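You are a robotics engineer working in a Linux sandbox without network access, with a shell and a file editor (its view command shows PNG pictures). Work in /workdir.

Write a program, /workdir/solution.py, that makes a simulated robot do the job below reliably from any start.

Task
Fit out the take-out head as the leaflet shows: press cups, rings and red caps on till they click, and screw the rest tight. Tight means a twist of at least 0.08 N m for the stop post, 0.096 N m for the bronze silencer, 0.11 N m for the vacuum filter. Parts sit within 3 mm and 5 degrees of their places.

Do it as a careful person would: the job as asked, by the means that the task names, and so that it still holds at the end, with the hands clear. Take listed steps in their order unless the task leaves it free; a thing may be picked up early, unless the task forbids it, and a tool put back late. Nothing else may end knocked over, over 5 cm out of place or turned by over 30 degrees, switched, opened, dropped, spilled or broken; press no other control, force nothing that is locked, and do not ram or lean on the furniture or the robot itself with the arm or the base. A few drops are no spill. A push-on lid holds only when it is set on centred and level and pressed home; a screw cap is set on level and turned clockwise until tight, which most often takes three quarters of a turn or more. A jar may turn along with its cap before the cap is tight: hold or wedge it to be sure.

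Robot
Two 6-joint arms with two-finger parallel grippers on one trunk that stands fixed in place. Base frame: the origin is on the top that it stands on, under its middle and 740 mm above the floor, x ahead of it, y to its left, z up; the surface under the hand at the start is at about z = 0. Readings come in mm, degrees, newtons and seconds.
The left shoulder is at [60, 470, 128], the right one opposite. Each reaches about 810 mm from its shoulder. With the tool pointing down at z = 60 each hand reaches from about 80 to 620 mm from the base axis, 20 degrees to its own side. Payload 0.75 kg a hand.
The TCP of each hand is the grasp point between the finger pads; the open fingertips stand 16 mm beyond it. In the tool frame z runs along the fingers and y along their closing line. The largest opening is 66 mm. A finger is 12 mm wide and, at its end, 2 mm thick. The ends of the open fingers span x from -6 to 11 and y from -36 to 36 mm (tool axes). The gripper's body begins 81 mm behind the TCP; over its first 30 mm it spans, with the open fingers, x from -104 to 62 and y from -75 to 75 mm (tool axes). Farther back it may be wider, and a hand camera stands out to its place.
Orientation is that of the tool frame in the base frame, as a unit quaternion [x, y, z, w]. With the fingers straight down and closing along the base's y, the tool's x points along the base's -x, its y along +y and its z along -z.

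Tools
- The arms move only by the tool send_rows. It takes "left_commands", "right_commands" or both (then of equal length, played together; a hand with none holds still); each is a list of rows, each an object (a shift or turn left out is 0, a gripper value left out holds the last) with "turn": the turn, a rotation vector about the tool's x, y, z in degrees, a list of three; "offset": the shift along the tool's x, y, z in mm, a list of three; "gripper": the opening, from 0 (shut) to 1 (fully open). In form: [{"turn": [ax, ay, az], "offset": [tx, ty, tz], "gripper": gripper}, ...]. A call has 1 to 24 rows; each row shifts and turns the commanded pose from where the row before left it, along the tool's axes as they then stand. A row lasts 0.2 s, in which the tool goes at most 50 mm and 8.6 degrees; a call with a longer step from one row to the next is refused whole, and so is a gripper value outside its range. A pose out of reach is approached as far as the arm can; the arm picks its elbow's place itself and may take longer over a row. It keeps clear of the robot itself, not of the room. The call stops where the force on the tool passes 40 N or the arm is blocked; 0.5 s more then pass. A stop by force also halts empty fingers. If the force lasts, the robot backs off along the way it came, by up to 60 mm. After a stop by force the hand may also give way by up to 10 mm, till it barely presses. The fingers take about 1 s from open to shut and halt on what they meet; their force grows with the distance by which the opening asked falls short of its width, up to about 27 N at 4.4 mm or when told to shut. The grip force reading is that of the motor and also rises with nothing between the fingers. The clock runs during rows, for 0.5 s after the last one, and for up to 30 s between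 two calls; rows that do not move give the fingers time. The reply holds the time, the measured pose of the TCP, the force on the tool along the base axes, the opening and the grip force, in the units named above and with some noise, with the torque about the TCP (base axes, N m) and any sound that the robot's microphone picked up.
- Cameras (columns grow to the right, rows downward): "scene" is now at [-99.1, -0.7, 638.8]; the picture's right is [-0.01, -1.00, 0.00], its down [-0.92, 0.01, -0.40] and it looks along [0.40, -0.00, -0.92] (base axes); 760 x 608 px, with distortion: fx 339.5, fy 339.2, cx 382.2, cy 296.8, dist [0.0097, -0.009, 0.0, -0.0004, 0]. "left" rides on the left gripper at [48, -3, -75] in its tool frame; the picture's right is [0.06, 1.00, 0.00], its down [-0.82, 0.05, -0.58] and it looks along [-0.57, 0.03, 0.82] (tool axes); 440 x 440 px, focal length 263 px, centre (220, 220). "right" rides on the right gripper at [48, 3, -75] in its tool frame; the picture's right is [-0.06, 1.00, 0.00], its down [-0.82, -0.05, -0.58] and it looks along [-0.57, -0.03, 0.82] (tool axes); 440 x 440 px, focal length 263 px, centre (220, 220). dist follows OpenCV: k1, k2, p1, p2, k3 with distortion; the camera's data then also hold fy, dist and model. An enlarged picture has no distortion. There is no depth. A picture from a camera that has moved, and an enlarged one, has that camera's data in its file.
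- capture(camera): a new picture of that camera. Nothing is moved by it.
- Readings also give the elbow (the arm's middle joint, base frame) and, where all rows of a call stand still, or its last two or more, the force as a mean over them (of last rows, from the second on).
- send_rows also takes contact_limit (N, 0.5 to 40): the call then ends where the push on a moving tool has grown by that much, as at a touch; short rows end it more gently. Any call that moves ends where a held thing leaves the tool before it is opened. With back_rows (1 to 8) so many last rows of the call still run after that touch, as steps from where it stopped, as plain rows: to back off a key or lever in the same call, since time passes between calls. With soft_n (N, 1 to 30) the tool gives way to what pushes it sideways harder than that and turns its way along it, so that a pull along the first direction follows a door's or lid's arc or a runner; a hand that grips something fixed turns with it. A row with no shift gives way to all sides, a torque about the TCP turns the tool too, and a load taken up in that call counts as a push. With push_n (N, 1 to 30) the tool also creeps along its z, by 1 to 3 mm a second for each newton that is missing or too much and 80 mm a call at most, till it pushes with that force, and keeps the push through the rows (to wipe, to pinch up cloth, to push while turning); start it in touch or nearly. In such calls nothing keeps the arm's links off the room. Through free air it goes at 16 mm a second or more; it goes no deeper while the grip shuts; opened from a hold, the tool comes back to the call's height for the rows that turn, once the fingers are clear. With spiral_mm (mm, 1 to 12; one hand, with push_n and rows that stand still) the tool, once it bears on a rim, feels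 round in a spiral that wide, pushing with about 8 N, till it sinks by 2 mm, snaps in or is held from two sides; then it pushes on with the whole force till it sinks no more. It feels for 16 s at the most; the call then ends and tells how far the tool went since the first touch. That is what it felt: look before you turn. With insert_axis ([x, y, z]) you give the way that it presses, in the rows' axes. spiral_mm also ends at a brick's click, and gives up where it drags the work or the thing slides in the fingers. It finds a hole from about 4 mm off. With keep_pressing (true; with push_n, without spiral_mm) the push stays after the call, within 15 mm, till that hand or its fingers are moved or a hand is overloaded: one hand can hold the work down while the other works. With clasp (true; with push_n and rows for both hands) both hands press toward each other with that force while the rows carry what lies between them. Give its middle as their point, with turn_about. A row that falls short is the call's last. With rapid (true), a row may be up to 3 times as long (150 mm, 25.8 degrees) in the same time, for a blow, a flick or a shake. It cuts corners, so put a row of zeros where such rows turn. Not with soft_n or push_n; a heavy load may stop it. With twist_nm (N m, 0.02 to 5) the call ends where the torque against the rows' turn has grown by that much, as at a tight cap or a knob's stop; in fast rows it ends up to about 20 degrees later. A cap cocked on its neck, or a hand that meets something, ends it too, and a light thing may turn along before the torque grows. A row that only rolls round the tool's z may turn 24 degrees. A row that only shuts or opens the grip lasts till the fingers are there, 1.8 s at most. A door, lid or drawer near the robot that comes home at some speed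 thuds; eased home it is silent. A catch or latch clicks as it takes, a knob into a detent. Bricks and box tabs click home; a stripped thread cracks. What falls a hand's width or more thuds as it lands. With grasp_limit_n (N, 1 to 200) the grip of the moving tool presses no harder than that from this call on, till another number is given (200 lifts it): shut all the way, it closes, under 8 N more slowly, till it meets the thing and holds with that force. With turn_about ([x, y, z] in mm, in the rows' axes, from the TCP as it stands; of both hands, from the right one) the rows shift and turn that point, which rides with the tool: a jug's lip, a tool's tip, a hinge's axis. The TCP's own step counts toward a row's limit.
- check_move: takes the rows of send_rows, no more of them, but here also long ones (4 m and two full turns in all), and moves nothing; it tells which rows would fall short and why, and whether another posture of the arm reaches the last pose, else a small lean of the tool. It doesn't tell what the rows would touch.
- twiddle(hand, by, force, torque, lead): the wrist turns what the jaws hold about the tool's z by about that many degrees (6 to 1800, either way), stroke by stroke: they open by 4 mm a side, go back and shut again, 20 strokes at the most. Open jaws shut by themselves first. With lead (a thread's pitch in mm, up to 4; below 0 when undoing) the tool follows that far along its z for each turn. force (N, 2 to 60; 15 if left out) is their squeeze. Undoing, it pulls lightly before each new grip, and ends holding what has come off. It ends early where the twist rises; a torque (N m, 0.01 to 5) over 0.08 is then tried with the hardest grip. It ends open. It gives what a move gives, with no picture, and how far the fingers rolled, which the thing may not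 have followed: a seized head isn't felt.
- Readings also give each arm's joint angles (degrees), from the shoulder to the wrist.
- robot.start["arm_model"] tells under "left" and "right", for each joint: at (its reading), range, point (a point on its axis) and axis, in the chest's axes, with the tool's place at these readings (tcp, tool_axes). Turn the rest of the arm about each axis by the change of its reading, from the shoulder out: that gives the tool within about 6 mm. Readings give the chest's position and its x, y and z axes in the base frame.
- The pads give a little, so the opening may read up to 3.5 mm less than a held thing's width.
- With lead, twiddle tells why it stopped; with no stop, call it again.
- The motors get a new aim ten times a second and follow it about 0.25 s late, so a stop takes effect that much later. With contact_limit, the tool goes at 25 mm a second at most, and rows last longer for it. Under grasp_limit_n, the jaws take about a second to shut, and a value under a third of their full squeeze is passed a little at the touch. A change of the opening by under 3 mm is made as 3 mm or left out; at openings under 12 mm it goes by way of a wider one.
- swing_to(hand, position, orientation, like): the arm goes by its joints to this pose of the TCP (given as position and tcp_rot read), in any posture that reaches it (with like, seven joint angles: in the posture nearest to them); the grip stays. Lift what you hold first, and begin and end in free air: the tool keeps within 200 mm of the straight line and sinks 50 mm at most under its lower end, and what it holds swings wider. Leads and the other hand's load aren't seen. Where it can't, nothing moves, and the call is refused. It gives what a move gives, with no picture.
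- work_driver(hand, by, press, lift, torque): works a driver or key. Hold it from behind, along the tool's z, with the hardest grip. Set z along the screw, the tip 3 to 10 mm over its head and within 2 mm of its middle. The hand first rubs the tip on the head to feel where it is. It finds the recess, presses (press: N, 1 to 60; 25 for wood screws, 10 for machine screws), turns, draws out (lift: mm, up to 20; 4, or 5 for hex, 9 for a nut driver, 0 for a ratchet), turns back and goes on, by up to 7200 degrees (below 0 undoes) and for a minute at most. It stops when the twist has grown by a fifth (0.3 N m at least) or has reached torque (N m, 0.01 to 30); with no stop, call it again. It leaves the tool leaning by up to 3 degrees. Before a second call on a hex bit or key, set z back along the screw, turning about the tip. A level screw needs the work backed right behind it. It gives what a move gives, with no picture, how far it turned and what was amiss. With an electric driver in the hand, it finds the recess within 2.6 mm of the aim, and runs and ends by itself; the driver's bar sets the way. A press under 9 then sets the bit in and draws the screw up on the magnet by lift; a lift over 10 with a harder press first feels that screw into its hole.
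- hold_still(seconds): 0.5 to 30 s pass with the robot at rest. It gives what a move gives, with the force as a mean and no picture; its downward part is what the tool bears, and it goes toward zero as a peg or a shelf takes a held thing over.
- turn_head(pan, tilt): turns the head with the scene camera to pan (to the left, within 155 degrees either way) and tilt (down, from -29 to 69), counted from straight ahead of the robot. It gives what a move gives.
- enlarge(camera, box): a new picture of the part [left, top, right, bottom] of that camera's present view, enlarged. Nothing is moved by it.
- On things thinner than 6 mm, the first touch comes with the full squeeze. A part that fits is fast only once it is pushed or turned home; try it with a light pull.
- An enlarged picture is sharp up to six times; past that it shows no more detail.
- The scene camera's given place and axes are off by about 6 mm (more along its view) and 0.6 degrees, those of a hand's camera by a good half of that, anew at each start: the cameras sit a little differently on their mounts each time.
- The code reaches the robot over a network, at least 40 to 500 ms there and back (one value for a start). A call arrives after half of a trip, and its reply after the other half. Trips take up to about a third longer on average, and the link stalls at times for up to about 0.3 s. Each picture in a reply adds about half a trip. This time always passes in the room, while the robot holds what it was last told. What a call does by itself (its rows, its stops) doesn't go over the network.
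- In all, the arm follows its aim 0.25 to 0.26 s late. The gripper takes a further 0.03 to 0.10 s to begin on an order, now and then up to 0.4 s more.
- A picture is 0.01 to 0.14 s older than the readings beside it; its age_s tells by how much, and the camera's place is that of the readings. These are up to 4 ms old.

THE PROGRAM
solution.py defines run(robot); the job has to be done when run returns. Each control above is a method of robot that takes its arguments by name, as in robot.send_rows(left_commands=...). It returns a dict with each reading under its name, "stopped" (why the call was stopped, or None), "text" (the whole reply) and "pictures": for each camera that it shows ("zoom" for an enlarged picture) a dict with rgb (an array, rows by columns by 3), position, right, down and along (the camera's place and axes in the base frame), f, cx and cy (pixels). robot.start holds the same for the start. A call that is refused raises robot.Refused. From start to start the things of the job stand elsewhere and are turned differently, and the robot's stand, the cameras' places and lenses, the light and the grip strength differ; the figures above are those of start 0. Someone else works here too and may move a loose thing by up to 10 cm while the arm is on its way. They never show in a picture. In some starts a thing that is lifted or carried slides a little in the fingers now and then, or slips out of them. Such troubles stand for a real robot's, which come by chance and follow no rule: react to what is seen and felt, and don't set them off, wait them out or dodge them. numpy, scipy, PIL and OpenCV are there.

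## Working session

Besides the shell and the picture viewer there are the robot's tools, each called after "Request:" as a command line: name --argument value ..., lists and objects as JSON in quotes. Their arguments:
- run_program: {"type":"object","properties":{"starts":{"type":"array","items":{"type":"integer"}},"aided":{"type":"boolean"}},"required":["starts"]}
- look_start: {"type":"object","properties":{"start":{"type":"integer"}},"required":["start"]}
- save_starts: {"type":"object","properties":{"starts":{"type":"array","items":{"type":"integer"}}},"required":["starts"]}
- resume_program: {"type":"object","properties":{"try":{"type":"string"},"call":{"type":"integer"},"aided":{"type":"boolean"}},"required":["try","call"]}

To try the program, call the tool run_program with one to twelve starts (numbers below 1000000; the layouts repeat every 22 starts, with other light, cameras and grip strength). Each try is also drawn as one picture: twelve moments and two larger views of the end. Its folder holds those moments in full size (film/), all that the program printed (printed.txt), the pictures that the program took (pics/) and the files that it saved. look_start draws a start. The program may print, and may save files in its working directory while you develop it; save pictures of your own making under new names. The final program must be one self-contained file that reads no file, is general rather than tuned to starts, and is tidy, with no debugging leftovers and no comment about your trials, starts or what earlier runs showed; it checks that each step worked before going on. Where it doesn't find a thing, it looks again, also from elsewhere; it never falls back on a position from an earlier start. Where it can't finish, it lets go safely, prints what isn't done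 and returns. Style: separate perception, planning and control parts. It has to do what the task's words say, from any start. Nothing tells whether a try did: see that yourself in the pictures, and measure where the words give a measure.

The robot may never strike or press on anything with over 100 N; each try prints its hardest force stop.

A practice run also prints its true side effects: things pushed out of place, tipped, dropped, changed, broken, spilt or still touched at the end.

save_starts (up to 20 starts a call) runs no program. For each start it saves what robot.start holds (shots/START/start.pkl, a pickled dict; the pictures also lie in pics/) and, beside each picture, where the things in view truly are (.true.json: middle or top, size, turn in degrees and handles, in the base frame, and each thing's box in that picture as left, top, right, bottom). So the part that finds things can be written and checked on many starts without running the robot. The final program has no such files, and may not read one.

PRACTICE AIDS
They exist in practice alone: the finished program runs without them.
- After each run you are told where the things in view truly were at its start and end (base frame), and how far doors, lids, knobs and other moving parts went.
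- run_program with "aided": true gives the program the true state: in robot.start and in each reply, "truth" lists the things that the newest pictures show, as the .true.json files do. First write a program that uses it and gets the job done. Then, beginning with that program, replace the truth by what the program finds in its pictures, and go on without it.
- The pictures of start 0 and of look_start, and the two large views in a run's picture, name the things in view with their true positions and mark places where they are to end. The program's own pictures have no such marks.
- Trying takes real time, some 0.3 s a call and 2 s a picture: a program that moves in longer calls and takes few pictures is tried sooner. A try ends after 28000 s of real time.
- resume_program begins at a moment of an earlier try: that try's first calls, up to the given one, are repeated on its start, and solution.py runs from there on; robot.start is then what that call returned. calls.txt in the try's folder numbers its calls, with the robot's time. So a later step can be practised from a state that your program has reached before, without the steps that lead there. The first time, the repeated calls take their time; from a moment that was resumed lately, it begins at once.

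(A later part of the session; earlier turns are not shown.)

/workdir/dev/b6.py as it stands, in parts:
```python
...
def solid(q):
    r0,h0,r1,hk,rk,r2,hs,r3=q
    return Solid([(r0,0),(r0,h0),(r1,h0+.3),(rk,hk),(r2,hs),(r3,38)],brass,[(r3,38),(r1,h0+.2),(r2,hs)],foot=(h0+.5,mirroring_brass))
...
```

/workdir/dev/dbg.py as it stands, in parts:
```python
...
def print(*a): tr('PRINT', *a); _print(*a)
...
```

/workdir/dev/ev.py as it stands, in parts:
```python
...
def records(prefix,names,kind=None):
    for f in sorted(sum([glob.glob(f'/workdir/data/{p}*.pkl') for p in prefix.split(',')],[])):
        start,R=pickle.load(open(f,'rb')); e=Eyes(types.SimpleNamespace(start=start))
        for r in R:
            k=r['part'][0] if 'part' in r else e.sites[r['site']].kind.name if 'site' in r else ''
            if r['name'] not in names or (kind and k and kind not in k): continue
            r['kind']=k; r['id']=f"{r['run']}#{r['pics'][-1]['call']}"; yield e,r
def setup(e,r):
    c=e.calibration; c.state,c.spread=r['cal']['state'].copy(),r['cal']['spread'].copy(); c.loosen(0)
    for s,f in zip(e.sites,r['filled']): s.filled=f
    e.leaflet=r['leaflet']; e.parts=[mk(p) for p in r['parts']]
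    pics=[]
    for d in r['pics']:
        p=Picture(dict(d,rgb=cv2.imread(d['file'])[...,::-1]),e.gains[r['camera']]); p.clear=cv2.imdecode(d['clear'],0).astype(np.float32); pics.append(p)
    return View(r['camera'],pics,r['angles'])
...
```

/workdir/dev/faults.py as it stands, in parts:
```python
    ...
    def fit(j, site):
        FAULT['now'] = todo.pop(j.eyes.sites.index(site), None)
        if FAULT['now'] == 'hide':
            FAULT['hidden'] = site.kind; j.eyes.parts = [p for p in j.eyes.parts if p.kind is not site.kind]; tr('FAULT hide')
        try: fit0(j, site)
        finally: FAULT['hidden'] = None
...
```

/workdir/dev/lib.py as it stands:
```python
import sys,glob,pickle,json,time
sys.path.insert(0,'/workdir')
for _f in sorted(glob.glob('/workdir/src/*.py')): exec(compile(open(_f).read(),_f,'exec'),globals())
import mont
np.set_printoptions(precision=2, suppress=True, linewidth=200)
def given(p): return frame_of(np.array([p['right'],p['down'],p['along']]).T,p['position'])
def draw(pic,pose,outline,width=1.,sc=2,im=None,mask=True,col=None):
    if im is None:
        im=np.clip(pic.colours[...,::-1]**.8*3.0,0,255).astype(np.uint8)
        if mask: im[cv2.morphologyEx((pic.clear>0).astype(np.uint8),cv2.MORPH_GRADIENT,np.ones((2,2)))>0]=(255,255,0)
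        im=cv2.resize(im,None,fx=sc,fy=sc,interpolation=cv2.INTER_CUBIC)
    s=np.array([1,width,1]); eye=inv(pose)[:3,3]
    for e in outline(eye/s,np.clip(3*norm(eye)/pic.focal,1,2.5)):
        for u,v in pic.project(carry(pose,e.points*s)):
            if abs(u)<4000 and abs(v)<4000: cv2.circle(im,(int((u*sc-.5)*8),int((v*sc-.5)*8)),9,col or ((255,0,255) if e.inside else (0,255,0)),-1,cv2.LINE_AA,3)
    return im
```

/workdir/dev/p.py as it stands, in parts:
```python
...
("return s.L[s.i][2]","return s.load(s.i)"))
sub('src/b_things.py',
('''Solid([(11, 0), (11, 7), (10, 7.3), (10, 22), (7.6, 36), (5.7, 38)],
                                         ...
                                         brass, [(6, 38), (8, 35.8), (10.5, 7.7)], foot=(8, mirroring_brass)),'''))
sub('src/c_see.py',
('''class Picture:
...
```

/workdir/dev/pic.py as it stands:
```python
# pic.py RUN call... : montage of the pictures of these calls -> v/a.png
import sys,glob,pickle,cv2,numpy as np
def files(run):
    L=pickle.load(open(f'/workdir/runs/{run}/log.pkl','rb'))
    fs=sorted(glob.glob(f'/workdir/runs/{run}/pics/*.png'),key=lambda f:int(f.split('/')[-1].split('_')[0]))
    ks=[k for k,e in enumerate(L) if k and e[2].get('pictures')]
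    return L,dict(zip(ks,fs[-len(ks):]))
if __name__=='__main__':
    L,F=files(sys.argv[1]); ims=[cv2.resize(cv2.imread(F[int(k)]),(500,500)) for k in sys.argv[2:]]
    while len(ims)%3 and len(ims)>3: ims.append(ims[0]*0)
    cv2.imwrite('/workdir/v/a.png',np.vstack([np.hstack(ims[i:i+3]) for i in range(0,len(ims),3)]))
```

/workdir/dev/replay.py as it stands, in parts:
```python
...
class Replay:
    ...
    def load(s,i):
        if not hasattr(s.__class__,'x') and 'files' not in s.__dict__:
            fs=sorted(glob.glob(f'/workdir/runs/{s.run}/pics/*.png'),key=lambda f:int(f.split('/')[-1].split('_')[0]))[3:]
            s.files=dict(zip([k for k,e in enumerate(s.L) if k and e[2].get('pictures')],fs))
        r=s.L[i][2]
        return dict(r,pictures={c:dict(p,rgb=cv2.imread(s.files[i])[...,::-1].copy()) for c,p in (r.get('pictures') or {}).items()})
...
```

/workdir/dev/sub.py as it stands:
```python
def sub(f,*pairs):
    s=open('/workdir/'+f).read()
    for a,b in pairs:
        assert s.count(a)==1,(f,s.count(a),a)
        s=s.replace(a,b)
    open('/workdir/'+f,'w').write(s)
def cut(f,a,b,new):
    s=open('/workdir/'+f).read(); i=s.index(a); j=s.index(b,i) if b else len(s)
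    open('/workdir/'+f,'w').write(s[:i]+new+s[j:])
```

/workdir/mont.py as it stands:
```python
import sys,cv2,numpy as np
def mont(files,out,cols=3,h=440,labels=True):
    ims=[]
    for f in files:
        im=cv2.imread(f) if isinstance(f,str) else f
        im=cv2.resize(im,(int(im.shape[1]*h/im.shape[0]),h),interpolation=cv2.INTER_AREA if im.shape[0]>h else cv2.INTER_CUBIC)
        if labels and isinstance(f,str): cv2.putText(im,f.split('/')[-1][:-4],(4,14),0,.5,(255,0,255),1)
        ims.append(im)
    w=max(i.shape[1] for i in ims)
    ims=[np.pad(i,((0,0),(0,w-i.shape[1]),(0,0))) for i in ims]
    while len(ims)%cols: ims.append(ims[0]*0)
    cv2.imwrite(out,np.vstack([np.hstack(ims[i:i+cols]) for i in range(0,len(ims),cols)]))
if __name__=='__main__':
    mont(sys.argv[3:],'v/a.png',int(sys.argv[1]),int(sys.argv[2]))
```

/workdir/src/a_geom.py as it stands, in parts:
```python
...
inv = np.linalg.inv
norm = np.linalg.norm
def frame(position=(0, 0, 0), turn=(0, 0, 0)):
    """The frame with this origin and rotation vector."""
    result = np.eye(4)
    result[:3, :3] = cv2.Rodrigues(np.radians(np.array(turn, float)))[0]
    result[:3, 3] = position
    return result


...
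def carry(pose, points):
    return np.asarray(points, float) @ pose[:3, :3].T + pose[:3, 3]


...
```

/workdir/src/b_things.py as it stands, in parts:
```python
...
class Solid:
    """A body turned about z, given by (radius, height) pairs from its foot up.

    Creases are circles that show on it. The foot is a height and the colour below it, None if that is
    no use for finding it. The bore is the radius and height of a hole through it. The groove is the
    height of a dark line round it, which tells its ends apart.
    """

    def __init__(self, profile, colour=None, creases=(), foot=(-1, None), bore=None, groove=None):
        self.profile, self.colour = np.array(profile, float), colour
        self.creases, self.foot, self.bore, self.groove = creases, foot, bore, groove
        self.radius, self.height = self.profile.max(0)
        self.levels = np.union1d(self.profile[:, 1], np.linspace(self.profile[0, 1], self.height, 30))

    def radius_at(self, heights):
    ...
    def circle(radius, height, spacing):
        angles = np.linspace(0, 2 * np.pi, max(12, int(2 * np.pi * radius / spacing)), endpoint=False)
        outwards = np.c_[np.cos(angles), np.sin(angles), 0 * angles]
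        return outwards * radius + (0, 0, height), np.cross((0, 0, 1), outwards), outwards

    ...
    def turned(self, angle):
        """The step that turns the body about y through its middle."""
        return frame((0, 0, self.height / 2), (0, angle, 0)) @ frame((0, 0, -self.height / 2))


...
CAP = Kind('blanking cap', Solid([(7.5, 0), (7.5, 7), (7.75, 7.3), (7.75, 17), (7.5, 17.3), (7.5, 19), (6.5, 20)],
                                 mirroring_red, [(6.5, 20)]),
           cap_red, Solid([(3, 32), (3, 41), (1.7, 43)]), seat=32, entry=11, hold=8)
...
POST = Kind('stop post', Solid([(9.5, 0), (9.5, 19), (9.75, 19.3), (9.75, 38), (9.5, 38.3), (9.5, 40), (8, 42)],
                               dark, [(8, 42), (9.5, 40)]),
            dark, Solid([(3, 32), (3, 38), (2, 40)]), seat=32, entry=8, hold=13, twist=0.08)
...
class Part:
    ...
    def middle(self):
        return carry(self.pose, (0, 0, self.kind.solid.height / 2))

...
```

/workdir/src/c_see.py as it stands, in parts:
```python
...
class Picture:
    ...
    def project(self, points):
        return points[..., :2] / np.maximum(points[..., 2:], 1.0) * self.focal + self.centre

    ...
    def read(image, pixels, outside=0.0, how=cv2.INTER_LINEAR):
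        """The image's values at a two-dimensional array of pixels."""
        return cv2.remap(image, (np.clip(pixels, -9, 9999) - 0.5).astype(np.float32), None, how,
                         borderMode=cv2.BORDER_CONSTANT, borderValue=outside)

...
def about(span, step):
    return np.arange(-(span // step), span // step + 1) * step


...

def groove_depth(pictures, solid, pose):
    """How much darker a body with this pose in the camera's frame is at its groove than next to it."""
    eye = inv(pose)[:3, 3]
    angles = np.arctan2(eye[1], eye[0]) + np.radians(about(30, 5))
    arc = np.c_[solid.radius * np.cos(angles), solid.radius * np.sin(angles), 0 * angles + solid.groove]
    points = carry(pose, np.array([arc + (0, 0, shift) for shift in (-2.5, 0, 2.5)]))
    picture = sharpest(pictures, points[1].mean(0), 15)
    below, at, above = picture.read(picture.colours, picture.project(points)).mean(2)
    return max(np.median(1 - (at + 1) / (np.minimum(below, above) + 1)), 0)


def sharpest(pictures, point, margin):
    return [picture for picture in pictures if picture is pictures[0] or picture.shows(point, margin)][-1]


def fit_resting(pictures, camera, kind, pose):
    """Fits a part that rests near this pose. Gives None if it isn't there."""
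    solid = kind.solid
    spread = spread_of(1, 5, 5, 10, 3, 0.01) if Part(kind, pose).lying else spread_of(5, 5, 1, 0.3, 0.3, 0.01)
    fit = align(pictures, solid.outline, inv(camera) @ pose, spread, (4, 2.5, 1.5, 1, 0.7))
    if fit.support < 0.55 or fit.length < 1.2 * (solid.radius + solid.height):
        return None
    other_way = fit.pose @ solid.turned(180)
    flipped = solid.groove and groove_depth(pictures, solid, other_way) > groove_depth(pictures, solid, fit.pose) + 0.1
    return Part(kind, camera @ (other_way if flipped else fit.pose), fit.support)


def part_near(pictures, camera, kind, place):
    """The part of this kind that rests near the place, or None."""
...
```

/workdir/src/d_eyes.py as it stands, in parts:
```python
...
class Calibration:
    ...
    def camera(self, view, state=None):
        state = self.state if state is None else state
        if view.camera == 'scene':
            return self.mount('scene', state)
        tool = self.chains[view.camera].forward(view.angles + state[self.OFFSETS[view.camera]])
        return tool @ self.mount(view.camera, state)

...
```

View /workdir/v/a.png

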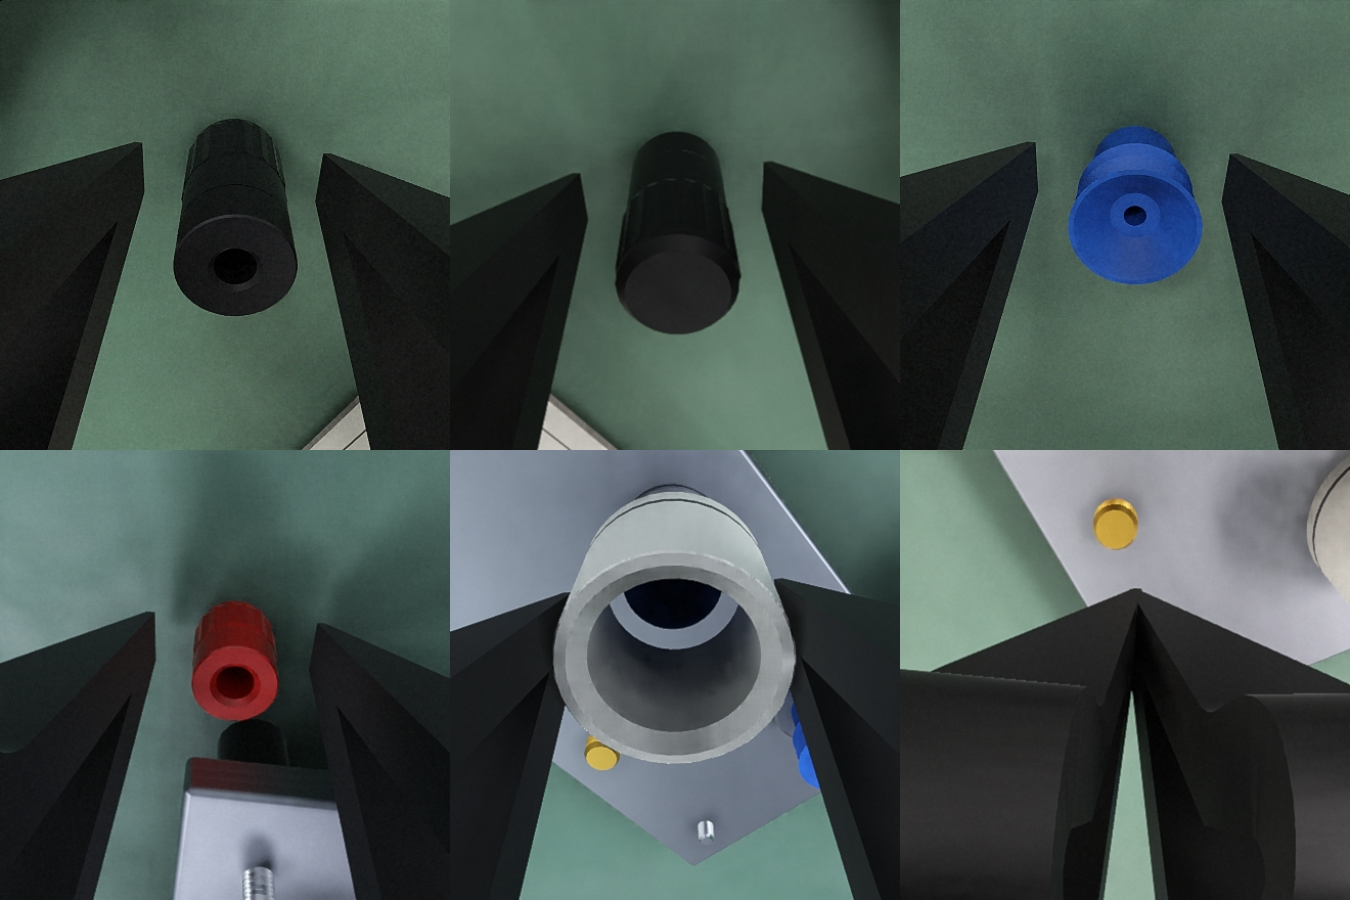

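```bash
cd /workdir; f(){ sed -n $2p runs/027_start$1/trace.txt | grep -v "^      [a-z]*\((LY.*)\)\? q" | sed 's/ plate \[.*//; s/ drift.*//' | cut -c1-170; echo; }; f 7 176,192; f 7 218,230; f 12 352,373; f 18 420,438
```

```text
#195 fit =========== suction cup (-28, 102) t=336
#195 pick cup q1.00 [254.5 433.5  12.5]
   #195 reachable left roll 0 lean 0 place None clr 26.9 cost -11.0 rank 0
   #197 plan_route n 18 clr 56 to [199. -11. 135.   0.   0.  -0.]
   #199 settle miss [ 1.17 -1.64 -0.23]
   #200 sight_around cup q0.98 [250.5 434.6  12.9] moved [-3.97  1.08  0.45] n=11
   #205 settle miss [0.41 0.29 1.08]
   #206 sight_again cup q0.98 [250.7 433.9  12.4] sup 1.00 len 88 m 150 w 1.00 step [ 0.17 -0.62 -0.53  0.08 -0.01 -0.  ]
   #208 pick left w 12.3 held [ 0.77 -0.   24.41] pivot 0
   #209 reachable left roll 0 lean 0 place None clr 8.4 cost -8.4 rank 0
   #209 plan_route n 14 clr 49 to [360. -70. 135.   0.   0.   0.]
   #211 settle miss [ 2.7   2.72 -0.9 ]
   #213 sight_held True foot [ 0.61  0.36 26.07] pivot -2.0 sup 0.93 len 81 m 108 w 0.68 step [ 0.01  0.01 -0.02  0.03  0.01 -0.  ]
   #213 sight_plate left False sup 0.94 len 62 m 133 w 1.00 step [-0.93 -0.31  0.18 -0.05  0.04 -0.13]
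PRINT Setback: the plate is not where it was
#214 set_down left for left
   #214 reachable left roll 0 lean 0 place [300.  24.   0.] clr 27.3 cost -34.0 rank 0

   #231 plan_route n 19 clr 67 to [507. -61. 135.   0.   0.   0.]
   #233 settle miss [-1.49 -0.2  -0.3 ]
   #234 sight_around cup q0.98 [301.4  26.7  13.4] moved [-0.4   1.08  0.73] n=11
   #235 settle miss [-0.26  0.46  0.7 ]
   #236 sight_again cup q0.98 [301.   26.6  13. ] sup 1.00 len 87 m 149 w 1.00 step [-0.39 -0.13 -0.49 -0.04 -0.04 -0.  ]
   #238 pick left w 12.1 held [ 0.91 -0.   23.3 ] pivot 0
   #239 reachable left roll 0 lean 0 place None clr 7.3 cost -7.3 rank 0
   #240 plan_route n 6 clr 48 to [360. -70. 135.   0.   0.   0.]
   #242 settle miss [-0.05 -0.13 -1.41]
   #244 sight_held True foot [ 0.28  0.04 24.72] pivot -2.1 sup 0.91 len 80 m 110 w 0.68 step [ 0.01  0.   -0.01 -0.   -0.   -0.  ]
   #244 sight_plate left False sup 0.96 len 68 m 146 w 1.00 step [-0.34  0.15  0.4  -0.01 -0.02 -0.21]
PRINT Setback: the plate is not where it was
#245 set_down left for left

   #427 bear {'sink': 5.0} [ 0.89 -0.59 23.85] F [2.2, 2.6, 5.5] w 37.8
   #428 bear {'sink': 5.0} [ 0.49 -0.58 18.65] F [2.4, 0.7, 6.1] w 37.8
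   #429 bear {'sink': 5.0} [ 0.87  0.22 13.44] F [1.9, 1.8, 5.3] w 37.8
   #430 bear {'sink': 2.5} [ 0.27 -0.77 10.64] F [2.0, 1.7, 5.7] w 37.8
   #431 bear {'sink': 2.5} [-0.04 -0.87  7.44] F [1.4, 1.6, 5.4] w 37.8
   #432 bear {'sink': 2.5} [-0.04 -0.77  4.63] F [0.7, 2.7, 7.0] w 37.8
   #433 bear {'sink': 2.5} [0.35 0.33 3.12] F [1.3, 2.3, 8.2] w 37.8
   #434 bear {'sink': 2.5} [-0.16  0.34  0.92] F [1.6, 1.4, 9.3] w 37.8
   #435 bear {'sink': 1.4} [-0.26  0.24  0.72] F [1.8, 3.6, 11.6] w 37.8
   #436 bear {'sink': 1.0, 'force': 2.0} [-0.46 -0.06  0.12] F [-0.6, 1.0, 10.7] w 37.8
   #437 bear {'sink': 1.0, 'force': 4.0} [-0.46 -0.16  0.02] F [0.2, 0.4, 18.0] w 37.8
   #438 bear {'sink': 1.0, 'force': 6.0} [-0.45 -0.16 -0.07] F [1.4, 3.8, 23.8] w 37.8
   #439 bear {'sink': 1.0, 'force': 8.0} [-0.45 -0.16 -0.28] F [0.0, 2.7, 24.7] w 37.8
   #440 bear {'sink': 1.0, 'force': 10.0} [-0.45 -0.16 -0.38] F [-1.0, 0.4, 24.3] w 37.8
   #441 bear {'sink': 1.0, 'force': 12.0} [-0.45 -0.16 -0.58] F [-1.0, -2.4, 23.9] w 37.8
   #442 bear {'sink': 1.0, 'force': 14.0} [-0.45 -0.16 -0.78] F [-0.5, 0.9, 26.1] w 37.8
   #443 bear {'sink': 1.0, 'force': 16.0} [-0.86 -0.66 -2.77] F [-0.9, 1.6, 26.9] w 37.8
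   #444 bear {'sink': 1.0, 'force': 18.0} [-0.56 -0.46 -6.37] F [1.5, 4.3, 28.7] w 37.8
   #449 sight_plate right True sup 1.00 len 280 m 317 w 1.00 step [-0.45 -0.32 -1.15  0.1   0.23  0.01]
   #449 sight_fitted gap -0.22 sup 0.43 len 59 m 82 w 1.00 step [-0.15 -0.08  2.35 -0.41  0.37  0.  ]
PRINT Setback: the centring ring is not home
   #450 plan_route n 13 clr 38 to [230.   0. 230.   0.   0.   0.]

   #437 bear {'sink': 5.0} [ 0.7   0.34 19.55] F [0.4, 3.6, 5.1] w 37.9
   #438 bear {'sink': 5.0} [ 1.76 -0.2  15.35] F [-0.3, 3.5, 5.5] w 37.9
   #439 bear {'sink': 5.0} [ 2.    0.28 10.85] F [-0.2, 2.9, 5.3] w 37.9
   #440 bear {'sink': 2.5} [ 1.77 -0.54  8.15] F [0.6, 3.1, 4.9] w 37.9
   #441 bear {'sink': 2.5} [ 1.64 -0.35  5.64] F [0.3, 2.7, 5.5] w 37.9
   #442 bear {'sink': 2.5} [ 1.52 -0.28  3.92] F [0.0, 2.8, 6.5] w 37.9
   #443 bear {'sink': 2.5} [ 0.27 -0.07  2.14] F [0.7, 4.9, 9.0] w 37.9
   #444 bear {'sink': 2.5} [ 0.06 -0.07  1.84] F [0.0, 1.5, 9.1] w 37.9
   #445 bear {'sink': 1.0, 'force': 2.0} [-0.24 -0.36  0.06] F [0.2, 4.7, 11.6] w 37.9
   #446 bear {'sink': 1.0, 'force': 4.0} [-0.35 -0.76 -0.43] F [-1.5, 3.3, 16.2] w 37.9
   #447 bear {'sink': 1.0, 'force': 6.0} [-0.35 -0.59 -0.66] F [-0.9, 1.8, 20.7] w 37.9
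   #448 bear {'sink': 1.0, 'force': 8.0} [-0.26 -0.58 -0.95] F [-1.4, 0.6, 22.1] w 37.9
   #449 bear {'sink': 1.0, 'force': 10.0} [-0.27 -0.48 -1.45] F [0.4, 3.6, 26.3] w 37.9
   #450 bear {'sink': 1.0, 'force': 12.0} [-0.28 -0.5  -1.96] F [-1.7, 0.9, 25.5] w 37.9
   #451 bear {'sink': 1.0, 'force': 14.0} [-0.21 -0.52 -5.18] F [-1.4, 2.8, 26.9] w 38.1
   #456 sight_plate right True sup 0.98 len 560 m 631 w 1.00 step [-0.07  0.06 -0.37  0.17  0.18  0.17]
   #456 sight_fitted gap -0.29 sup 0.39 len 53 m 83 w 1.00 step [ 0.06  0.13  1.2  -0.44  0.03  0.  ]
PRINT Setback: the centring ring is not home
   #457 plan_route n 18 clr 52 to [230.   0. 230.   0.   0.   0.]
```

```bash
cd /workdir; python3 - <<'E'
import pickle
for s,ks in ((12,(393,406,420,425,444,449,470)),(18,(397,414,430,451,456,480)),(19,(-1,))):
    L=pickle.load(open(f'runs/027_start{s}/log.pkl','rb'))
    for i in ks:
        r=L[i][2]
        print(s,i,L[i][0],[(t['centre'],t['tilt']) for t in r.get('truth',[]) if 'ring' in t['name']])
L=pickle.load(open(f'runs/027_start12/log.pkl','rb'))
for i in range(425,446): print(i,[l for l in L[i][2]['text'].split('\n') if l.startswith('heard')],end=' ')
E
f(){ sed -n $2p runs/027_start$1/trace.txt | grep -v "^      [a-z]*\((LY.*)\)\? q" | sed 's/ plate \[.*//; s/ drift.*//' | cut -c1-170; echo; };  f 12 322,351
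```

```text
12 393 enlarge [([91.0, -286.0, 18.0], 0), ([141.0, -304.0, 18.0], 180), ([282.0, -298.0, 18.0], 0), ([193.0, -365.0, 18.0], 0)]
12 406 enlarge [([91.0, -286.0, 18.0], 0), ([141.0, -304.0, 18.0], 180), ([282.0, -298.0, 18.0], 0), ([193.0, -365.0, 18.0], 0)]
12 420 send_rows [([91.0, -286.0, 18.0], 0), ([201.0, -189.0, 84.0], 178), ([282.0, -298.0, 18.0], 0), ([193.0, -365.0, 18.0], 0)]
12 425 enlarge [([91.0, -286.0, 18.0], 0), ([201.0, -189.0, 84.0], 177), ([282.0, -298.0, 18.0], 0), ([193.0, -365.0, 18.0], 0)]
12 444 send_rows [([91.0, -286.0, 18.0], 0), ([200.0, -190.0, 50.0], 180), ([282.0, -298.0, 18.0], 0), ([193.0, -365.0, 18.0], 0)]
12 449 enlarge [([91.0, -286.0, 18.0], 0), ([200.0, -190.0, 50.0], 180), ([282.0, -298.0, 18.0], 0), ([193.0, -365.0, 18.0], 0)]
12 470 send_rows [([91.0, -286.0, 18.0], 0), ([200.0, -190.0, 50.0], 180), ([282.0, -298.0, 18.0], 0), ([193.0, -365.0, 18.0], 0)]
18 397 enlarge [([25.0, -104.0, 18.0], 180), ([115.0, -334.0, 18.0], 0), ([163.0, -117.0, 50.0], 0), ([330.0, -195.0, 18.0], 0)]
18 414 enlarge [([25.0, -104.0, 18.0], 180), ([115.0, -334.0, 18.0], 0), ([163.0, -117.0, 50.0], 0), ([330.0, -195.0, 18.0], 0)]
18 430 send_rows [([154.0, -48.0, 97.0], 180), ([115.0, -334.0, 18.0], 0), ([163.0, -117.0, 50.0], 0), ([330.0, -195.0, 18.0], 0)]
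18 451 send_rows [([154.0, -50.0, 50.0], 180), ([115.0, -334.0, 18.0], 0), ([163.0, -117.0, 50.0], 0), ([330.0, -195.0, 18.0], 0)]
18 456 enlarge [([154.0, -50.0, 50.0], 180), ([115.0, -334.0, 18.0], 0), ([163.0, -117.0, 50.0], 0), ([330.0, -195.0, 18.0], 0)]
18 480 send_rows [([154.0, -50.0, 50.0], 180), ([115.0, -334.0, 18.0], 0), ([163.0, -117.0, 50.0], 0), ([330.0, -195.0, 18.0], 0)]
19 -1 send_rows [([115.0, -21.0, 50.0], 0), ([207.0, 162.0, 50.0], 0), ([146.0, 40.0, 51.0], 0), ([176.0, 101.0, 50.0], 0)]
425 [] 426 [] 427 [] 428 [] 429 [] 430 [] 431 [] 432 [] 433 [] 434 [] 435 [] 436 [] 437 [] 438 [] 439 [] 440 [] 441 [] 442 [] 443 [] 444 [] 445 []    #395 plan_route n 13 clr 40 to [230.   0. 230.   0.   0.   0.]
   #399 sight_plate scene True sup 1.00 len 505 m 848 w 1.00 step [ 0.64 -0.8  -0.38  0.02  0.28  0.34]
   #399 survey
#400 fit =========== centring ring (-28, -102) t=812
#400 pick ring q1.00 [ 141.8 -304.9   17.7]
   #400 reachable right roll -60 lean 0 place None clr 14.6 cost -9.6 rank 0
   #401 plan_route n 10 clr 50 to [185.  63. 135. -60.   0.  -0.]
   #403 settle miss [ 0.85 -0.17  0.57]
   #404 sight_around ring q1.00 [ 140.7 -304.3   19.2] moved [-1.04  0.58  1.48] n=10
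   #405 settle miss [-0.52  0.37 -1.61]
   #406 sight_again ring q1.00 [ 140.1 -304.4   19.4] sup 1.00 len 135 m 151 w 1.00 step [-0.61 -0.07  0.21  0.04 -0.   -0.  ]
   #408 pick right w 37.8 held [ 0.96  0.   30.18] pivot 0
   #409 reachable right roll 0 lean 0 place None clr 15.5 cost -12.0 rank 0
   #409 plan_route n 9 clr 41 to [314.  64. 135.   0.   0.   0.]
   #411 settle miss [-1.46 -1.34  1.88]
   #413 sight_held True foot [-0.29  0.34 30.66] pivot 2.6 sup 0.94 len 131 m 146 w 1.00 step [-0.    0.07 -0.04  0.13  0.06 -0.  ]
   #413 sight_plate right True sup 1.00 len 77 m 91 w 1.00 step [-0.53  0.59  1.32  0.2  -0.1   0.04]
   #424 settle miss [0.53 0.22 0.18]
   #425 sight_held True foot [-0.34  0.4  30.79] pivot 2.6 sup 0.93 len 129 m 147 w 1.00 step [ 0.02 -0.01 -0.02 -0.02 -0.03 -0.  ]
   #426 bear {'sink': 5.0} [ 1.4  -1.09 28.46] F [1.3, 2.2, 6.4] w 37.8
```

```bash
cd /workdir; python3 dev/pic.py 027_start12 404 406 413 >/dev/null; cp v/a.png v/b.png; python3 dev/pic.py 027_start18 395 414 $(python3 -c "
import pickle
L=pickle.load(open('runs/027_start18/log.pkl','rb'))
print([i for i,(n,kw,r) in enumerate(L) if n=='enlarge' and 415<i<432][0])") 2>/dev/null || python3 -c "
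import pickle
L=pickle.load(open('runs/027_start18/log.pkl','rb'))
print([(i,n) for i,(n,kw,r) in enumerate(L) if n in('enlarge','capture') and 390<i<432])"; cat dev/dump.py dev/ev.py; ls -la data | head -40
```

```text
[(396, 'capture'), (397, 'enlarge'), (401, 'enlarge'), (402, 'enlarge'), (403, 'enlarge'), (408, 'capture'), (414, 'enlarge'), (420, 'capture'), (421, 'enlarge'), (429, 'enlarge')]
# dump.py RUN : the perception calls of a run, with the state before each -> data/RUN.pkl
import sys,glob,pickle,cv2,copy
sys.path.insert(0,'/workdir')
from dev.pic import files
run_=sys.argv[1]
exec(open(f'/workdir/runs/{run_}/solution.py').read()); STATE['replay']=True
L_,F_=files(run_); REC=[]
class Done(BaseException): pass
class Replay:
    class Refused(Exception): pass
    def __init__(s): s.start=L_[0][2]; s.i=0
    def __getattr__(s,name):
        def call(**kw):
            s.i+=1
            if s.i>=len(L_) or L_[s.i][0]!=name: raise Done((s.i,name))
            r=L_[s.i][2]
            return dict(r,pictures={c:dict(p,rgb=cv2.imread(F_[s.i])[...,::-1].copy(),file=F_[s.i],call=s.i) for c,p in (r.get('pictures') or {}).items()})
        return call
_pi=Picture.__init__
def pi(s,d,g): _pi(s,d,g); s.src={k:d[k] for k in('f','cx','cy','file','call')}
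Picture.__init__=pi
def P(p): return p and (p.kind.name,p.pose.copy(),p.quality)
def hook(name):
    f=getattr(Eyes,name)
    def g(e,v,*a,**k):
        global E_; E_=e
        rec=dict(name=name,run=run_,camera=v.camera,angles=v.angles,pics=[dict(p.src,clear=cv2.imencode('.png',(p.clear>0).astype(np.uint8))[1]) for p in v.pictures],
          cal=copy.deepcopy({n:getattr(e.calibration,n) for n in('state','spread')}),filled=[s.filled for s in e.sites],leaflet=e.leaflet,parts=[P(p) for p in e.parts],truth=STATE.get('truth'),kw=k)
        if name in('sight_around','sight_again'): rec['part']=P(a[0])
        if name=='sight_held': rec['part']=P(a[0].held)
        if name=='sight_fitted': rec['site']=e.sites.index(a[0])
        REC.append(rec); return f(e,v,*a,**k)
    if name!='find_parts': setattr(Eyes,name,g)
    else: setattr(Eyes,name,lambda e,v,*a: (g if v.camera=='scene' else f)(e,v,*a))
for n in('sight_around','sight_again','sight_held','sight_fitted','sight_plate','find_parts'): hook(n)
try: _run(Recorder(Replay()))
except (Done,Mishap) as e: _print(run_,'ends',e)
pickle.dump((E_.robot.start,REC),open(f'/workdir/data/{run_}.pkl','wb')); _print(run_,len(REC),len(LOG),len(L_))
exec(open('/workdir/dev/lib.py').read())
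import types
K={k.name:k for k in KINDS}
def mk(t): return Part(K[t[0]],t[1].copy(),t[2])
FITS=[]
_al=align
def align(pictures,outline,pose,*a,**k):
    f=_al(pictures,outline,pose,*a,**k); FITS.append((pictures,outline,f)); del FITS[:-3]; return f
def records(prefix,names,kind=None):
    for f in sorted(sum([glob.glob(f'/workdir/data/{p}*.pkl') for p in prefix.split(',')],[])):
        start,R=pickle.load(open(f,'rb')); e=Eyes(types.SimpleNamespace(start=start))
        for r in R:
            k=r['part'][0] if 'part' in r else e.sites[r['site']].kind.name if 'site' in r else ''
            if r['name'] not in names or (kind and k and kind not in k): continue
            r['kind']=k; r['id']=f"{r['run']}#{r['pics'][-1]['call']}"; yield e,r
def setup(e,r):
    c=e.calibration; c.state,c.spread=r['cal']['state'].copy(),r['cal']['spread'].copy(); c.loosen(0)
    for s,f in zip(e.sites,r['filled']): s.filled=f
    e.leaflet=r['leaflet']; e.parts=[mk(p) for p in r['parts']]
    pics=[]
    for d in r['pics']:
        p=Picture(dict(d,rgb=cv2.imread(d['file'])[...,::-1]),e.gains[r['camera']]); p.clear=cv2.imdecode(d['clear'],0).astype(np.float32); pics.append(p)
    return View(r['camera'],pics,r['angles'])
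def evaluate(e,r):
    v=setup(e,r); n=r['name']
    try:
        if n in('sight_around','sight_again'):
            p=min(e.parts,key=lambda p:norm(p.pose-r['part'][1]))
            if n=='sight_around': p=e.sight_around(v,p); return np.r_[p.quality,p.middle,p.pose[2,2]]
            e.sight_again(v,p); return np.r_[FITS[-1][2].support,p.middle,p.pose[2,2]]
        if n=='sight_held':
            a=types.SimpleNamespace(side=r['camera'],held=mk(r['part'])); ok=e.sight_held(v,a)
            return np.r_[FITS[-1][2].support,a.held.pose[:3,3],pivot_of(a.held)/10] if ok else None
        if n=='sight_fitted': g=e.sight_fitted(v,e.sites[r['site']]); return np.r_[max(f[2].support for f in FITS),0,0,g,0]
        if n=='sight_plate': return np.r_[FITS[-1][2].support,e.calibration.state[30:],0] if e.sight_plate(v,**r['kw']) else None
    except Mishap: return None
total 56308
drwxr-xr-x  2 agent agent    4096 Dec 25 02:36 .
drwxr-xr-x 11 agent agent    4096 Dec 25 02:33 ..
-rw-r--r--  1 agent agent 4549369 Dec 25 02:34 023_start1.pkl
-rw-r--r--  1 agent agent 4625042 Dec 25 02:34 023_start10.pkl
-rw-r--r--  1 agent agent 4572839 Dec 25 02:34 023_start13.pkl
-rw-r--r--  1 agent agent 4521255 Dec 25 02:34 023_start14.pkl
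-rw-r--r--  1 agent agent 4586050 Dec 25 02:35 023_start16.pkl
-rw-r--r--  1 agent agent 4490662 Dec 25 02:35 023_start2.pkl
-rw-r--r--  1 agent agent 4537856 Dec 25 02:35 023_start20.pkl
-rw-r--r--  1 agent agent 4588133 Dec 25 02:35 023_start3.pkl
-rw-r--r--  1 agent agent 4559498 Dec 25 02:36 023_start4.pkl
-rw-r--r--  1 agent agent 4474631 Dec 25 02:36 023_start5.pkl
-rw-r--r--  1 agent agent 4030486 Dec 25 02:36 023_start8.pkl
-rw-r--r--  1 agent agent 4656820 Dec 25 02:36 023_start9.pkl
-rw-r--r--  1 agent agent 3428936 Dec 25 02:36 026_start8.pkl
```

View /workdir/v/b.png

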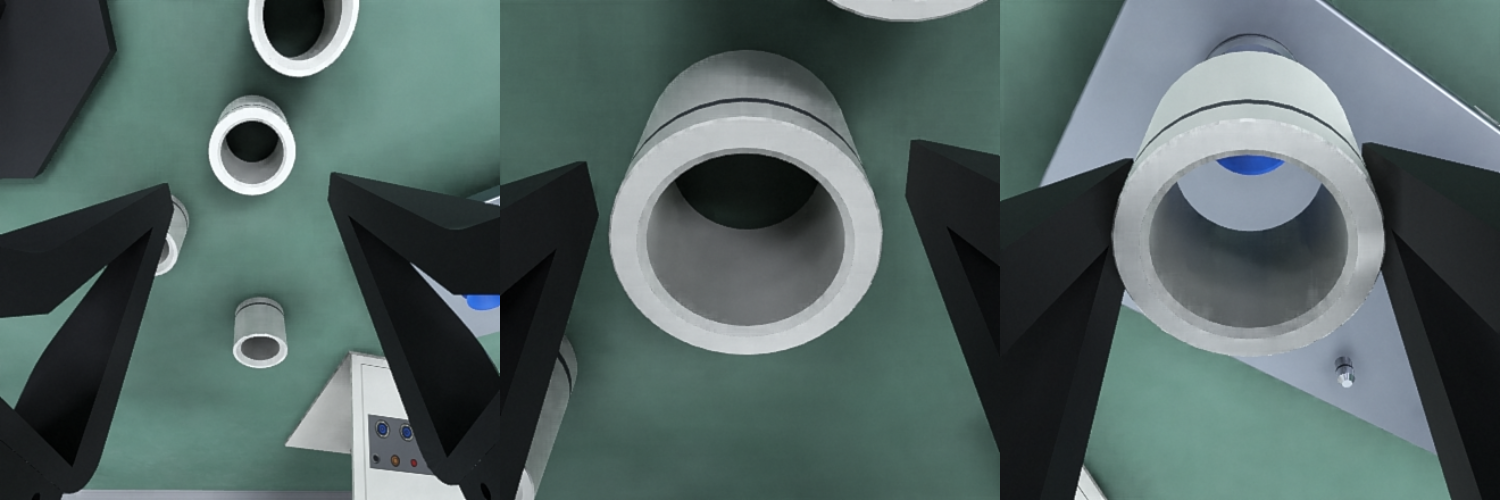

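```bash
cd /workdir; cat dev/sub.py; cat dev/lib.py | head -20; (for s in 0 6 7 11 12; do python3 dev/dump.py 027_start$s 2>&1 | tail -1; done) & (for s in 15 17 18 19 21; do python3 dev/dump.py 027_start$s 2>&1 | tail -1; done); wait
```

```text
def sub(f,*pairs):
    s=open('/workdir/'+f).read()
    for a,b in pairs:
        assert s.count(a)==1,(f,s.count(a),a)
        s=s.replace(a,b)
    open('/workdir/'+f,'w').write(s)
def cut(f,a,b,new):
    s=open('/workdir/'+f).read(); i=s.index(a); j=s.index(b,i) if b else len(s)
    open('/workdir/'+f,'w').write(s[:i]+new+s[j:])
import sys,glob,pickle,json,time
sys.path.insert(0,'/workdir')
for _f in sorted(glob.glob('/workdir/src/*.py')): exec(compile(open(_f).read(),_f,'exec'),globals())
import mont
np.set_printoptions(precision=2, suppress=True, linewidth=200)
def given(p): return frame_of(np.array([p['right'],p['down'],p['along']]).T,p['position'])
def draw(pic,pose,outline,width=1.,sc=2,im=None,mask=True,col=None):
    if im is None:
        im=np.clip(pic.colours[...,::-1]**.8*3.0,0,255).astype(np.uint8)
        if mask: im[cv2.morphologyEx((pic.clear>0).astype(np.uint8),cv2.MORPH_GRADIENT,np.ones((2,2)))>0]=(255,255,0)
        im=cv2.resize(im,None,fx=sc,fy=sc,interpolation=cv2.INTER_CUBIC)
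    s=np.array([1,width,1]); eye=inv(pose)[:3,3]
    for e in outline(eye/s,np.clip(3*norm(eye)/pic.focal,1,2.5)):
        for u,v in pic.project(carry(pose,e.points*s)):
            if abs(u)<4000 and abs(v)<4000: cv2.circle(im,(int((u*sc-.5)*8),int((v*sc-.5)*8)),9,col or ((255,0,255) if e.inside else (0,255,0)),-1,cv2.LINE_AA,3)
    return im
027_start15 177 1021 1021
027_start0 203 1238 1238
027_start6 190 1146 1146
027_start17 190 1300 1300
027_start7 194 1230 1230
027_start18 198 1016 1016
027_start11 215 1389 1389
027_start19 167 921 921
027_start12 183 1185 1185
027_start21 226 1400 1400
```

```bash
cd /workdir; python3 - <<'E'
exec(open('dev/sub.py').read())
sub('src/b_things.py',
("""    no use for finding it. The bore is the radius and height of a hole through it. The groove is the
    height of a dark line round it, which tells its ends apart.
""","""    no use for finding it. The bore is the radius and height of a hole through it. Where both ends have
    much the same shape, the foot is known by a dark groove at some height or by a socket in it.
"""),
("bore=None, groove=None):","bore=None, groove=None, socket=False):"),
("self.creases, self.foot, self.bore, self.groove = creases, foot, bore, groove","self.creases, self.foot, self.bore, self.groove, self.socket = creases, foot, bore, groove, socket"),
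("mirroring_red, [(6.5, 20)]),","mirroring_red, [(6.5, 20)], socket=True),"),
("dark, [(8, 42), (9.5, 40)]),","dark, [(8, 42), (9.5, 40)], socket=True),"))
cut('src/c_see.py','def groove_depth','def sharpest','''def foot_sign(pictures, solid, pose):
    """How clearly the groove or the socket shows where it should for this pose in the camera's frame."""
    def brightness(circles):
        points = carry(pose, np.array(circles))
        picture = sharpest(pictures, points.mean((0, 1)), 15)
        return np.median(picture.read(picture.colours, picture.project(points)).mean(2), 1) + 1

    eye = inv(pose)[:3, 3]
    if solid.groove:
        angles = np.arctan2(eye[1], eye[0]) + np.radians(about(20, 4))
        arc = np.c_[solid.radius * np.cos(angles), solid.radius * np.sin(angles), 0 * angles + solid.groove]
        lights = brightness([arc + (0, 0, shift) for shift in about(4.5, 0.5)])
        return (1 - lights[4:-4] / np.minimum(lights[:-8], lights[8:])).max()
    if solid.socket and eye[2] < -0.5 * norm(eye):
        inner, outer = brightness([solid.circle(share * solid.radius, 0, 99)[0] for share in (0.2, 0.72)])
        return 0.8 - inner / outer
    return 0.0


''')
sub('src/c_see.py',
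("""    flipped = solid.groove and groove_depth(pictures, solid, other_way) > groove_depth(pictures, solid, fit.pose) + 0.1
""","""    flipped = foot_sign(pictures, solid, other_way) > foot_sign(pictures, solid, fit.pose) + 0.1
"""))
E
cat > dev/e2.py <<'E'
# end-for-end test on sight_again / sight_around records
exec(open('/workdir/dev/ev.py').read())
import collections
S=[]; _fs=foot_sign
def foot_sign(p,s,pose):
    v=_fs(p,s,pose); S.append(v); return v
out=collections.defaultdict(list)
for e,r in records(sys.argv[1],sys.argv[2].split(',')):
    if r['kind'] not in ('centring ring','blanking cap','stop post'): continue
    v=setup(e,r); p=min(e.parts,key=lambda p:norm(p.pose-r['part'][1]))
    cam=e.calibration.camera(v)
    if r['name']=='sight_again': q=fit_resting(v.pictures,cam,p.kind,p.pose)
    else: q=part_near(v.pictures,cam,p.kind,p.middle*(1,1,0)+(0,0,32*(p.middle[2]>35)))
    T=[t for t in r['truth'] if t['name']==r['kind']]
    t=min(T,key=lambda t:norm(np.array(t['centre'])-p.middle))
    if q is None: out[r['name'],r['kind'],'none'].append(r['id']); continue
    pose=inv(cam)@q.pose; a,b=_fs(v.pictures,q.kind.solid,pose),_fs(v.pictures,q.kind.solid,pose@q.kind.solid.turned(180))
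    tilt=np.degrees(np.arccos(np.clip(q.pose[2,2],-1,1)))
    if abs(tilt-t['tilt'])>30: print('WRONG',r['name'],r['id'],r['kind'],t['tilt'],round(tilt),a,b)
    out[r['name'],r['kind'],'up' if t['tilt']<30 else 'inv' if t['tilt']>150 else 'ly'].append(round(float(a-b),2))
for k,v in sorted(out.items()): print(k,len(v),sorted(v)[:12],'...',max(v))
E
python3 dev/e2.py 023,027 sight_again & python3 dev/e2.py 027 sight_around > /tmp/e2b; wait; cat /tmp/e2b
```

```text
('sight_again', 'blanking cap', 'inv') 1 [0.55] ... 0.55
('sight_again', 'blanking cap', 'ly') 7 [0.0, 0.0, 0.0, 0.0, 0.13, 0.16, 0.17] ... 0.17
('sight_again', 'blanking cap', 'up') 68 [0.16, 0.17, 0.17, 0.17, 0.18, 0.18, 0.19, 0.19, 0.19, 0.19, 0.19, 0.2] ... 0.3
('sight_again', 'centring ring', 'inv') 2 [0.64, 0.64] ... 0.64
('sight_again', 'centring ring', 'ly') 4 [0.48, 0.54, 0.6, 0.6] ... 0.6
('sight_again', 'centring ring', 'none') 1 ['027_start15#391'] ... 027_start15#391
('sight_again', 'centring ring', 'up') 115 [0.03, 0.04, 0.05, 0.05, 0.06, 0.09, 0.14, 0.25, 0.32, 0.32, 0.32, 0.35] ... 0.72
('sight_again', 'stop post', 'inv') 4 [0.52, 0.55, 0.6, 0.61] ... 0.61
('sight_again', 'stop post', 'ly') 20 [0.0, 0.0, 0.0, 0.0, 0.0, 0.0, 0.0, 0.0, 0.0, 0.0, 0.0, 0.0] ... 0.57
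('sight_again', 'stop post', 'none') 1 ['027_start0#1113'] ... 027_start0#1113
('sight_again', 'stop post', 'up') 98 [0.01, 0.07, 0.09, 0.11, 0.12, 0.13, 0.14, 0.14, 0.14, 0.16, 0.16, 0.17] ... 0.39
WRONG sight_around 027_start12#404 centring ring 180 0 -0.021128774 -0.00021290779
WRONG sight_around 027_start18#408 centring ring 180 0 -0.0101418495 0.02756995
('sight_around', 'blanking cap', 'inv') 1 [0.65] ... 0.65
('sight_around', 'blanking cap', 'ly') 10 [0.0, 0.0, 0.0, 0.0, 0.0, 0.2, 0.2, 0.21, 0.23, 0.23] ... 0.23
('sight_around', 'blanking cap', 'up') 33 [0.19, 0.19, 0.19, 0.19, 0.2, 0.2, 0.2, 0.2, 0.2, 0.2, 0.2, 0.2] ... 0.21
('sight_around', 'centring ring', 'inv') 2 [-0.04, -0.02] ... -0.02
('sight_around', 'centring ring', 'ly') 6 [0.4, 0.43, 0.47, 0.54, 0.55, 0.61] ... 0.61
('sight_around', 'centring ring', 'none') 2 ['027_start11#342', '027_start21#429'] ... 027_start21#429
('sight_around', 'centring ring', 'up') 57 [-0.03, -0.03, -0.02, -0.02, -0.01, -0.01, -0.01, 0.0, 0.0, 0.0, 0.0, -0.0] ... 0.11
('sight_around', 'stop post', 'inv') 2 [0.64, 0.68] ... 0.68
('sight_around', 'stop post', 'ly') 31 [0.0, 0.0, 0.0, 0.0, 0.0, 0.0, 0.0, 0.0, 0.0, 0.0, 0.0, 0.0] ... 0.69
('sight_around', 'stop post', 'none') 5 ['027_start0#1134', '027_start0#1145', '027_start15#910', '027_start18#985', '027_start6#999'] ... 027_start6#999
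('sight_around', 'stop post', 'up') 42 [0.18, 0.19, 0.19, 0.19, 0.19, 0.19, 0.19, 0.19, 0.19, 0.19, 0.2, 0.2] ... 0.24
```

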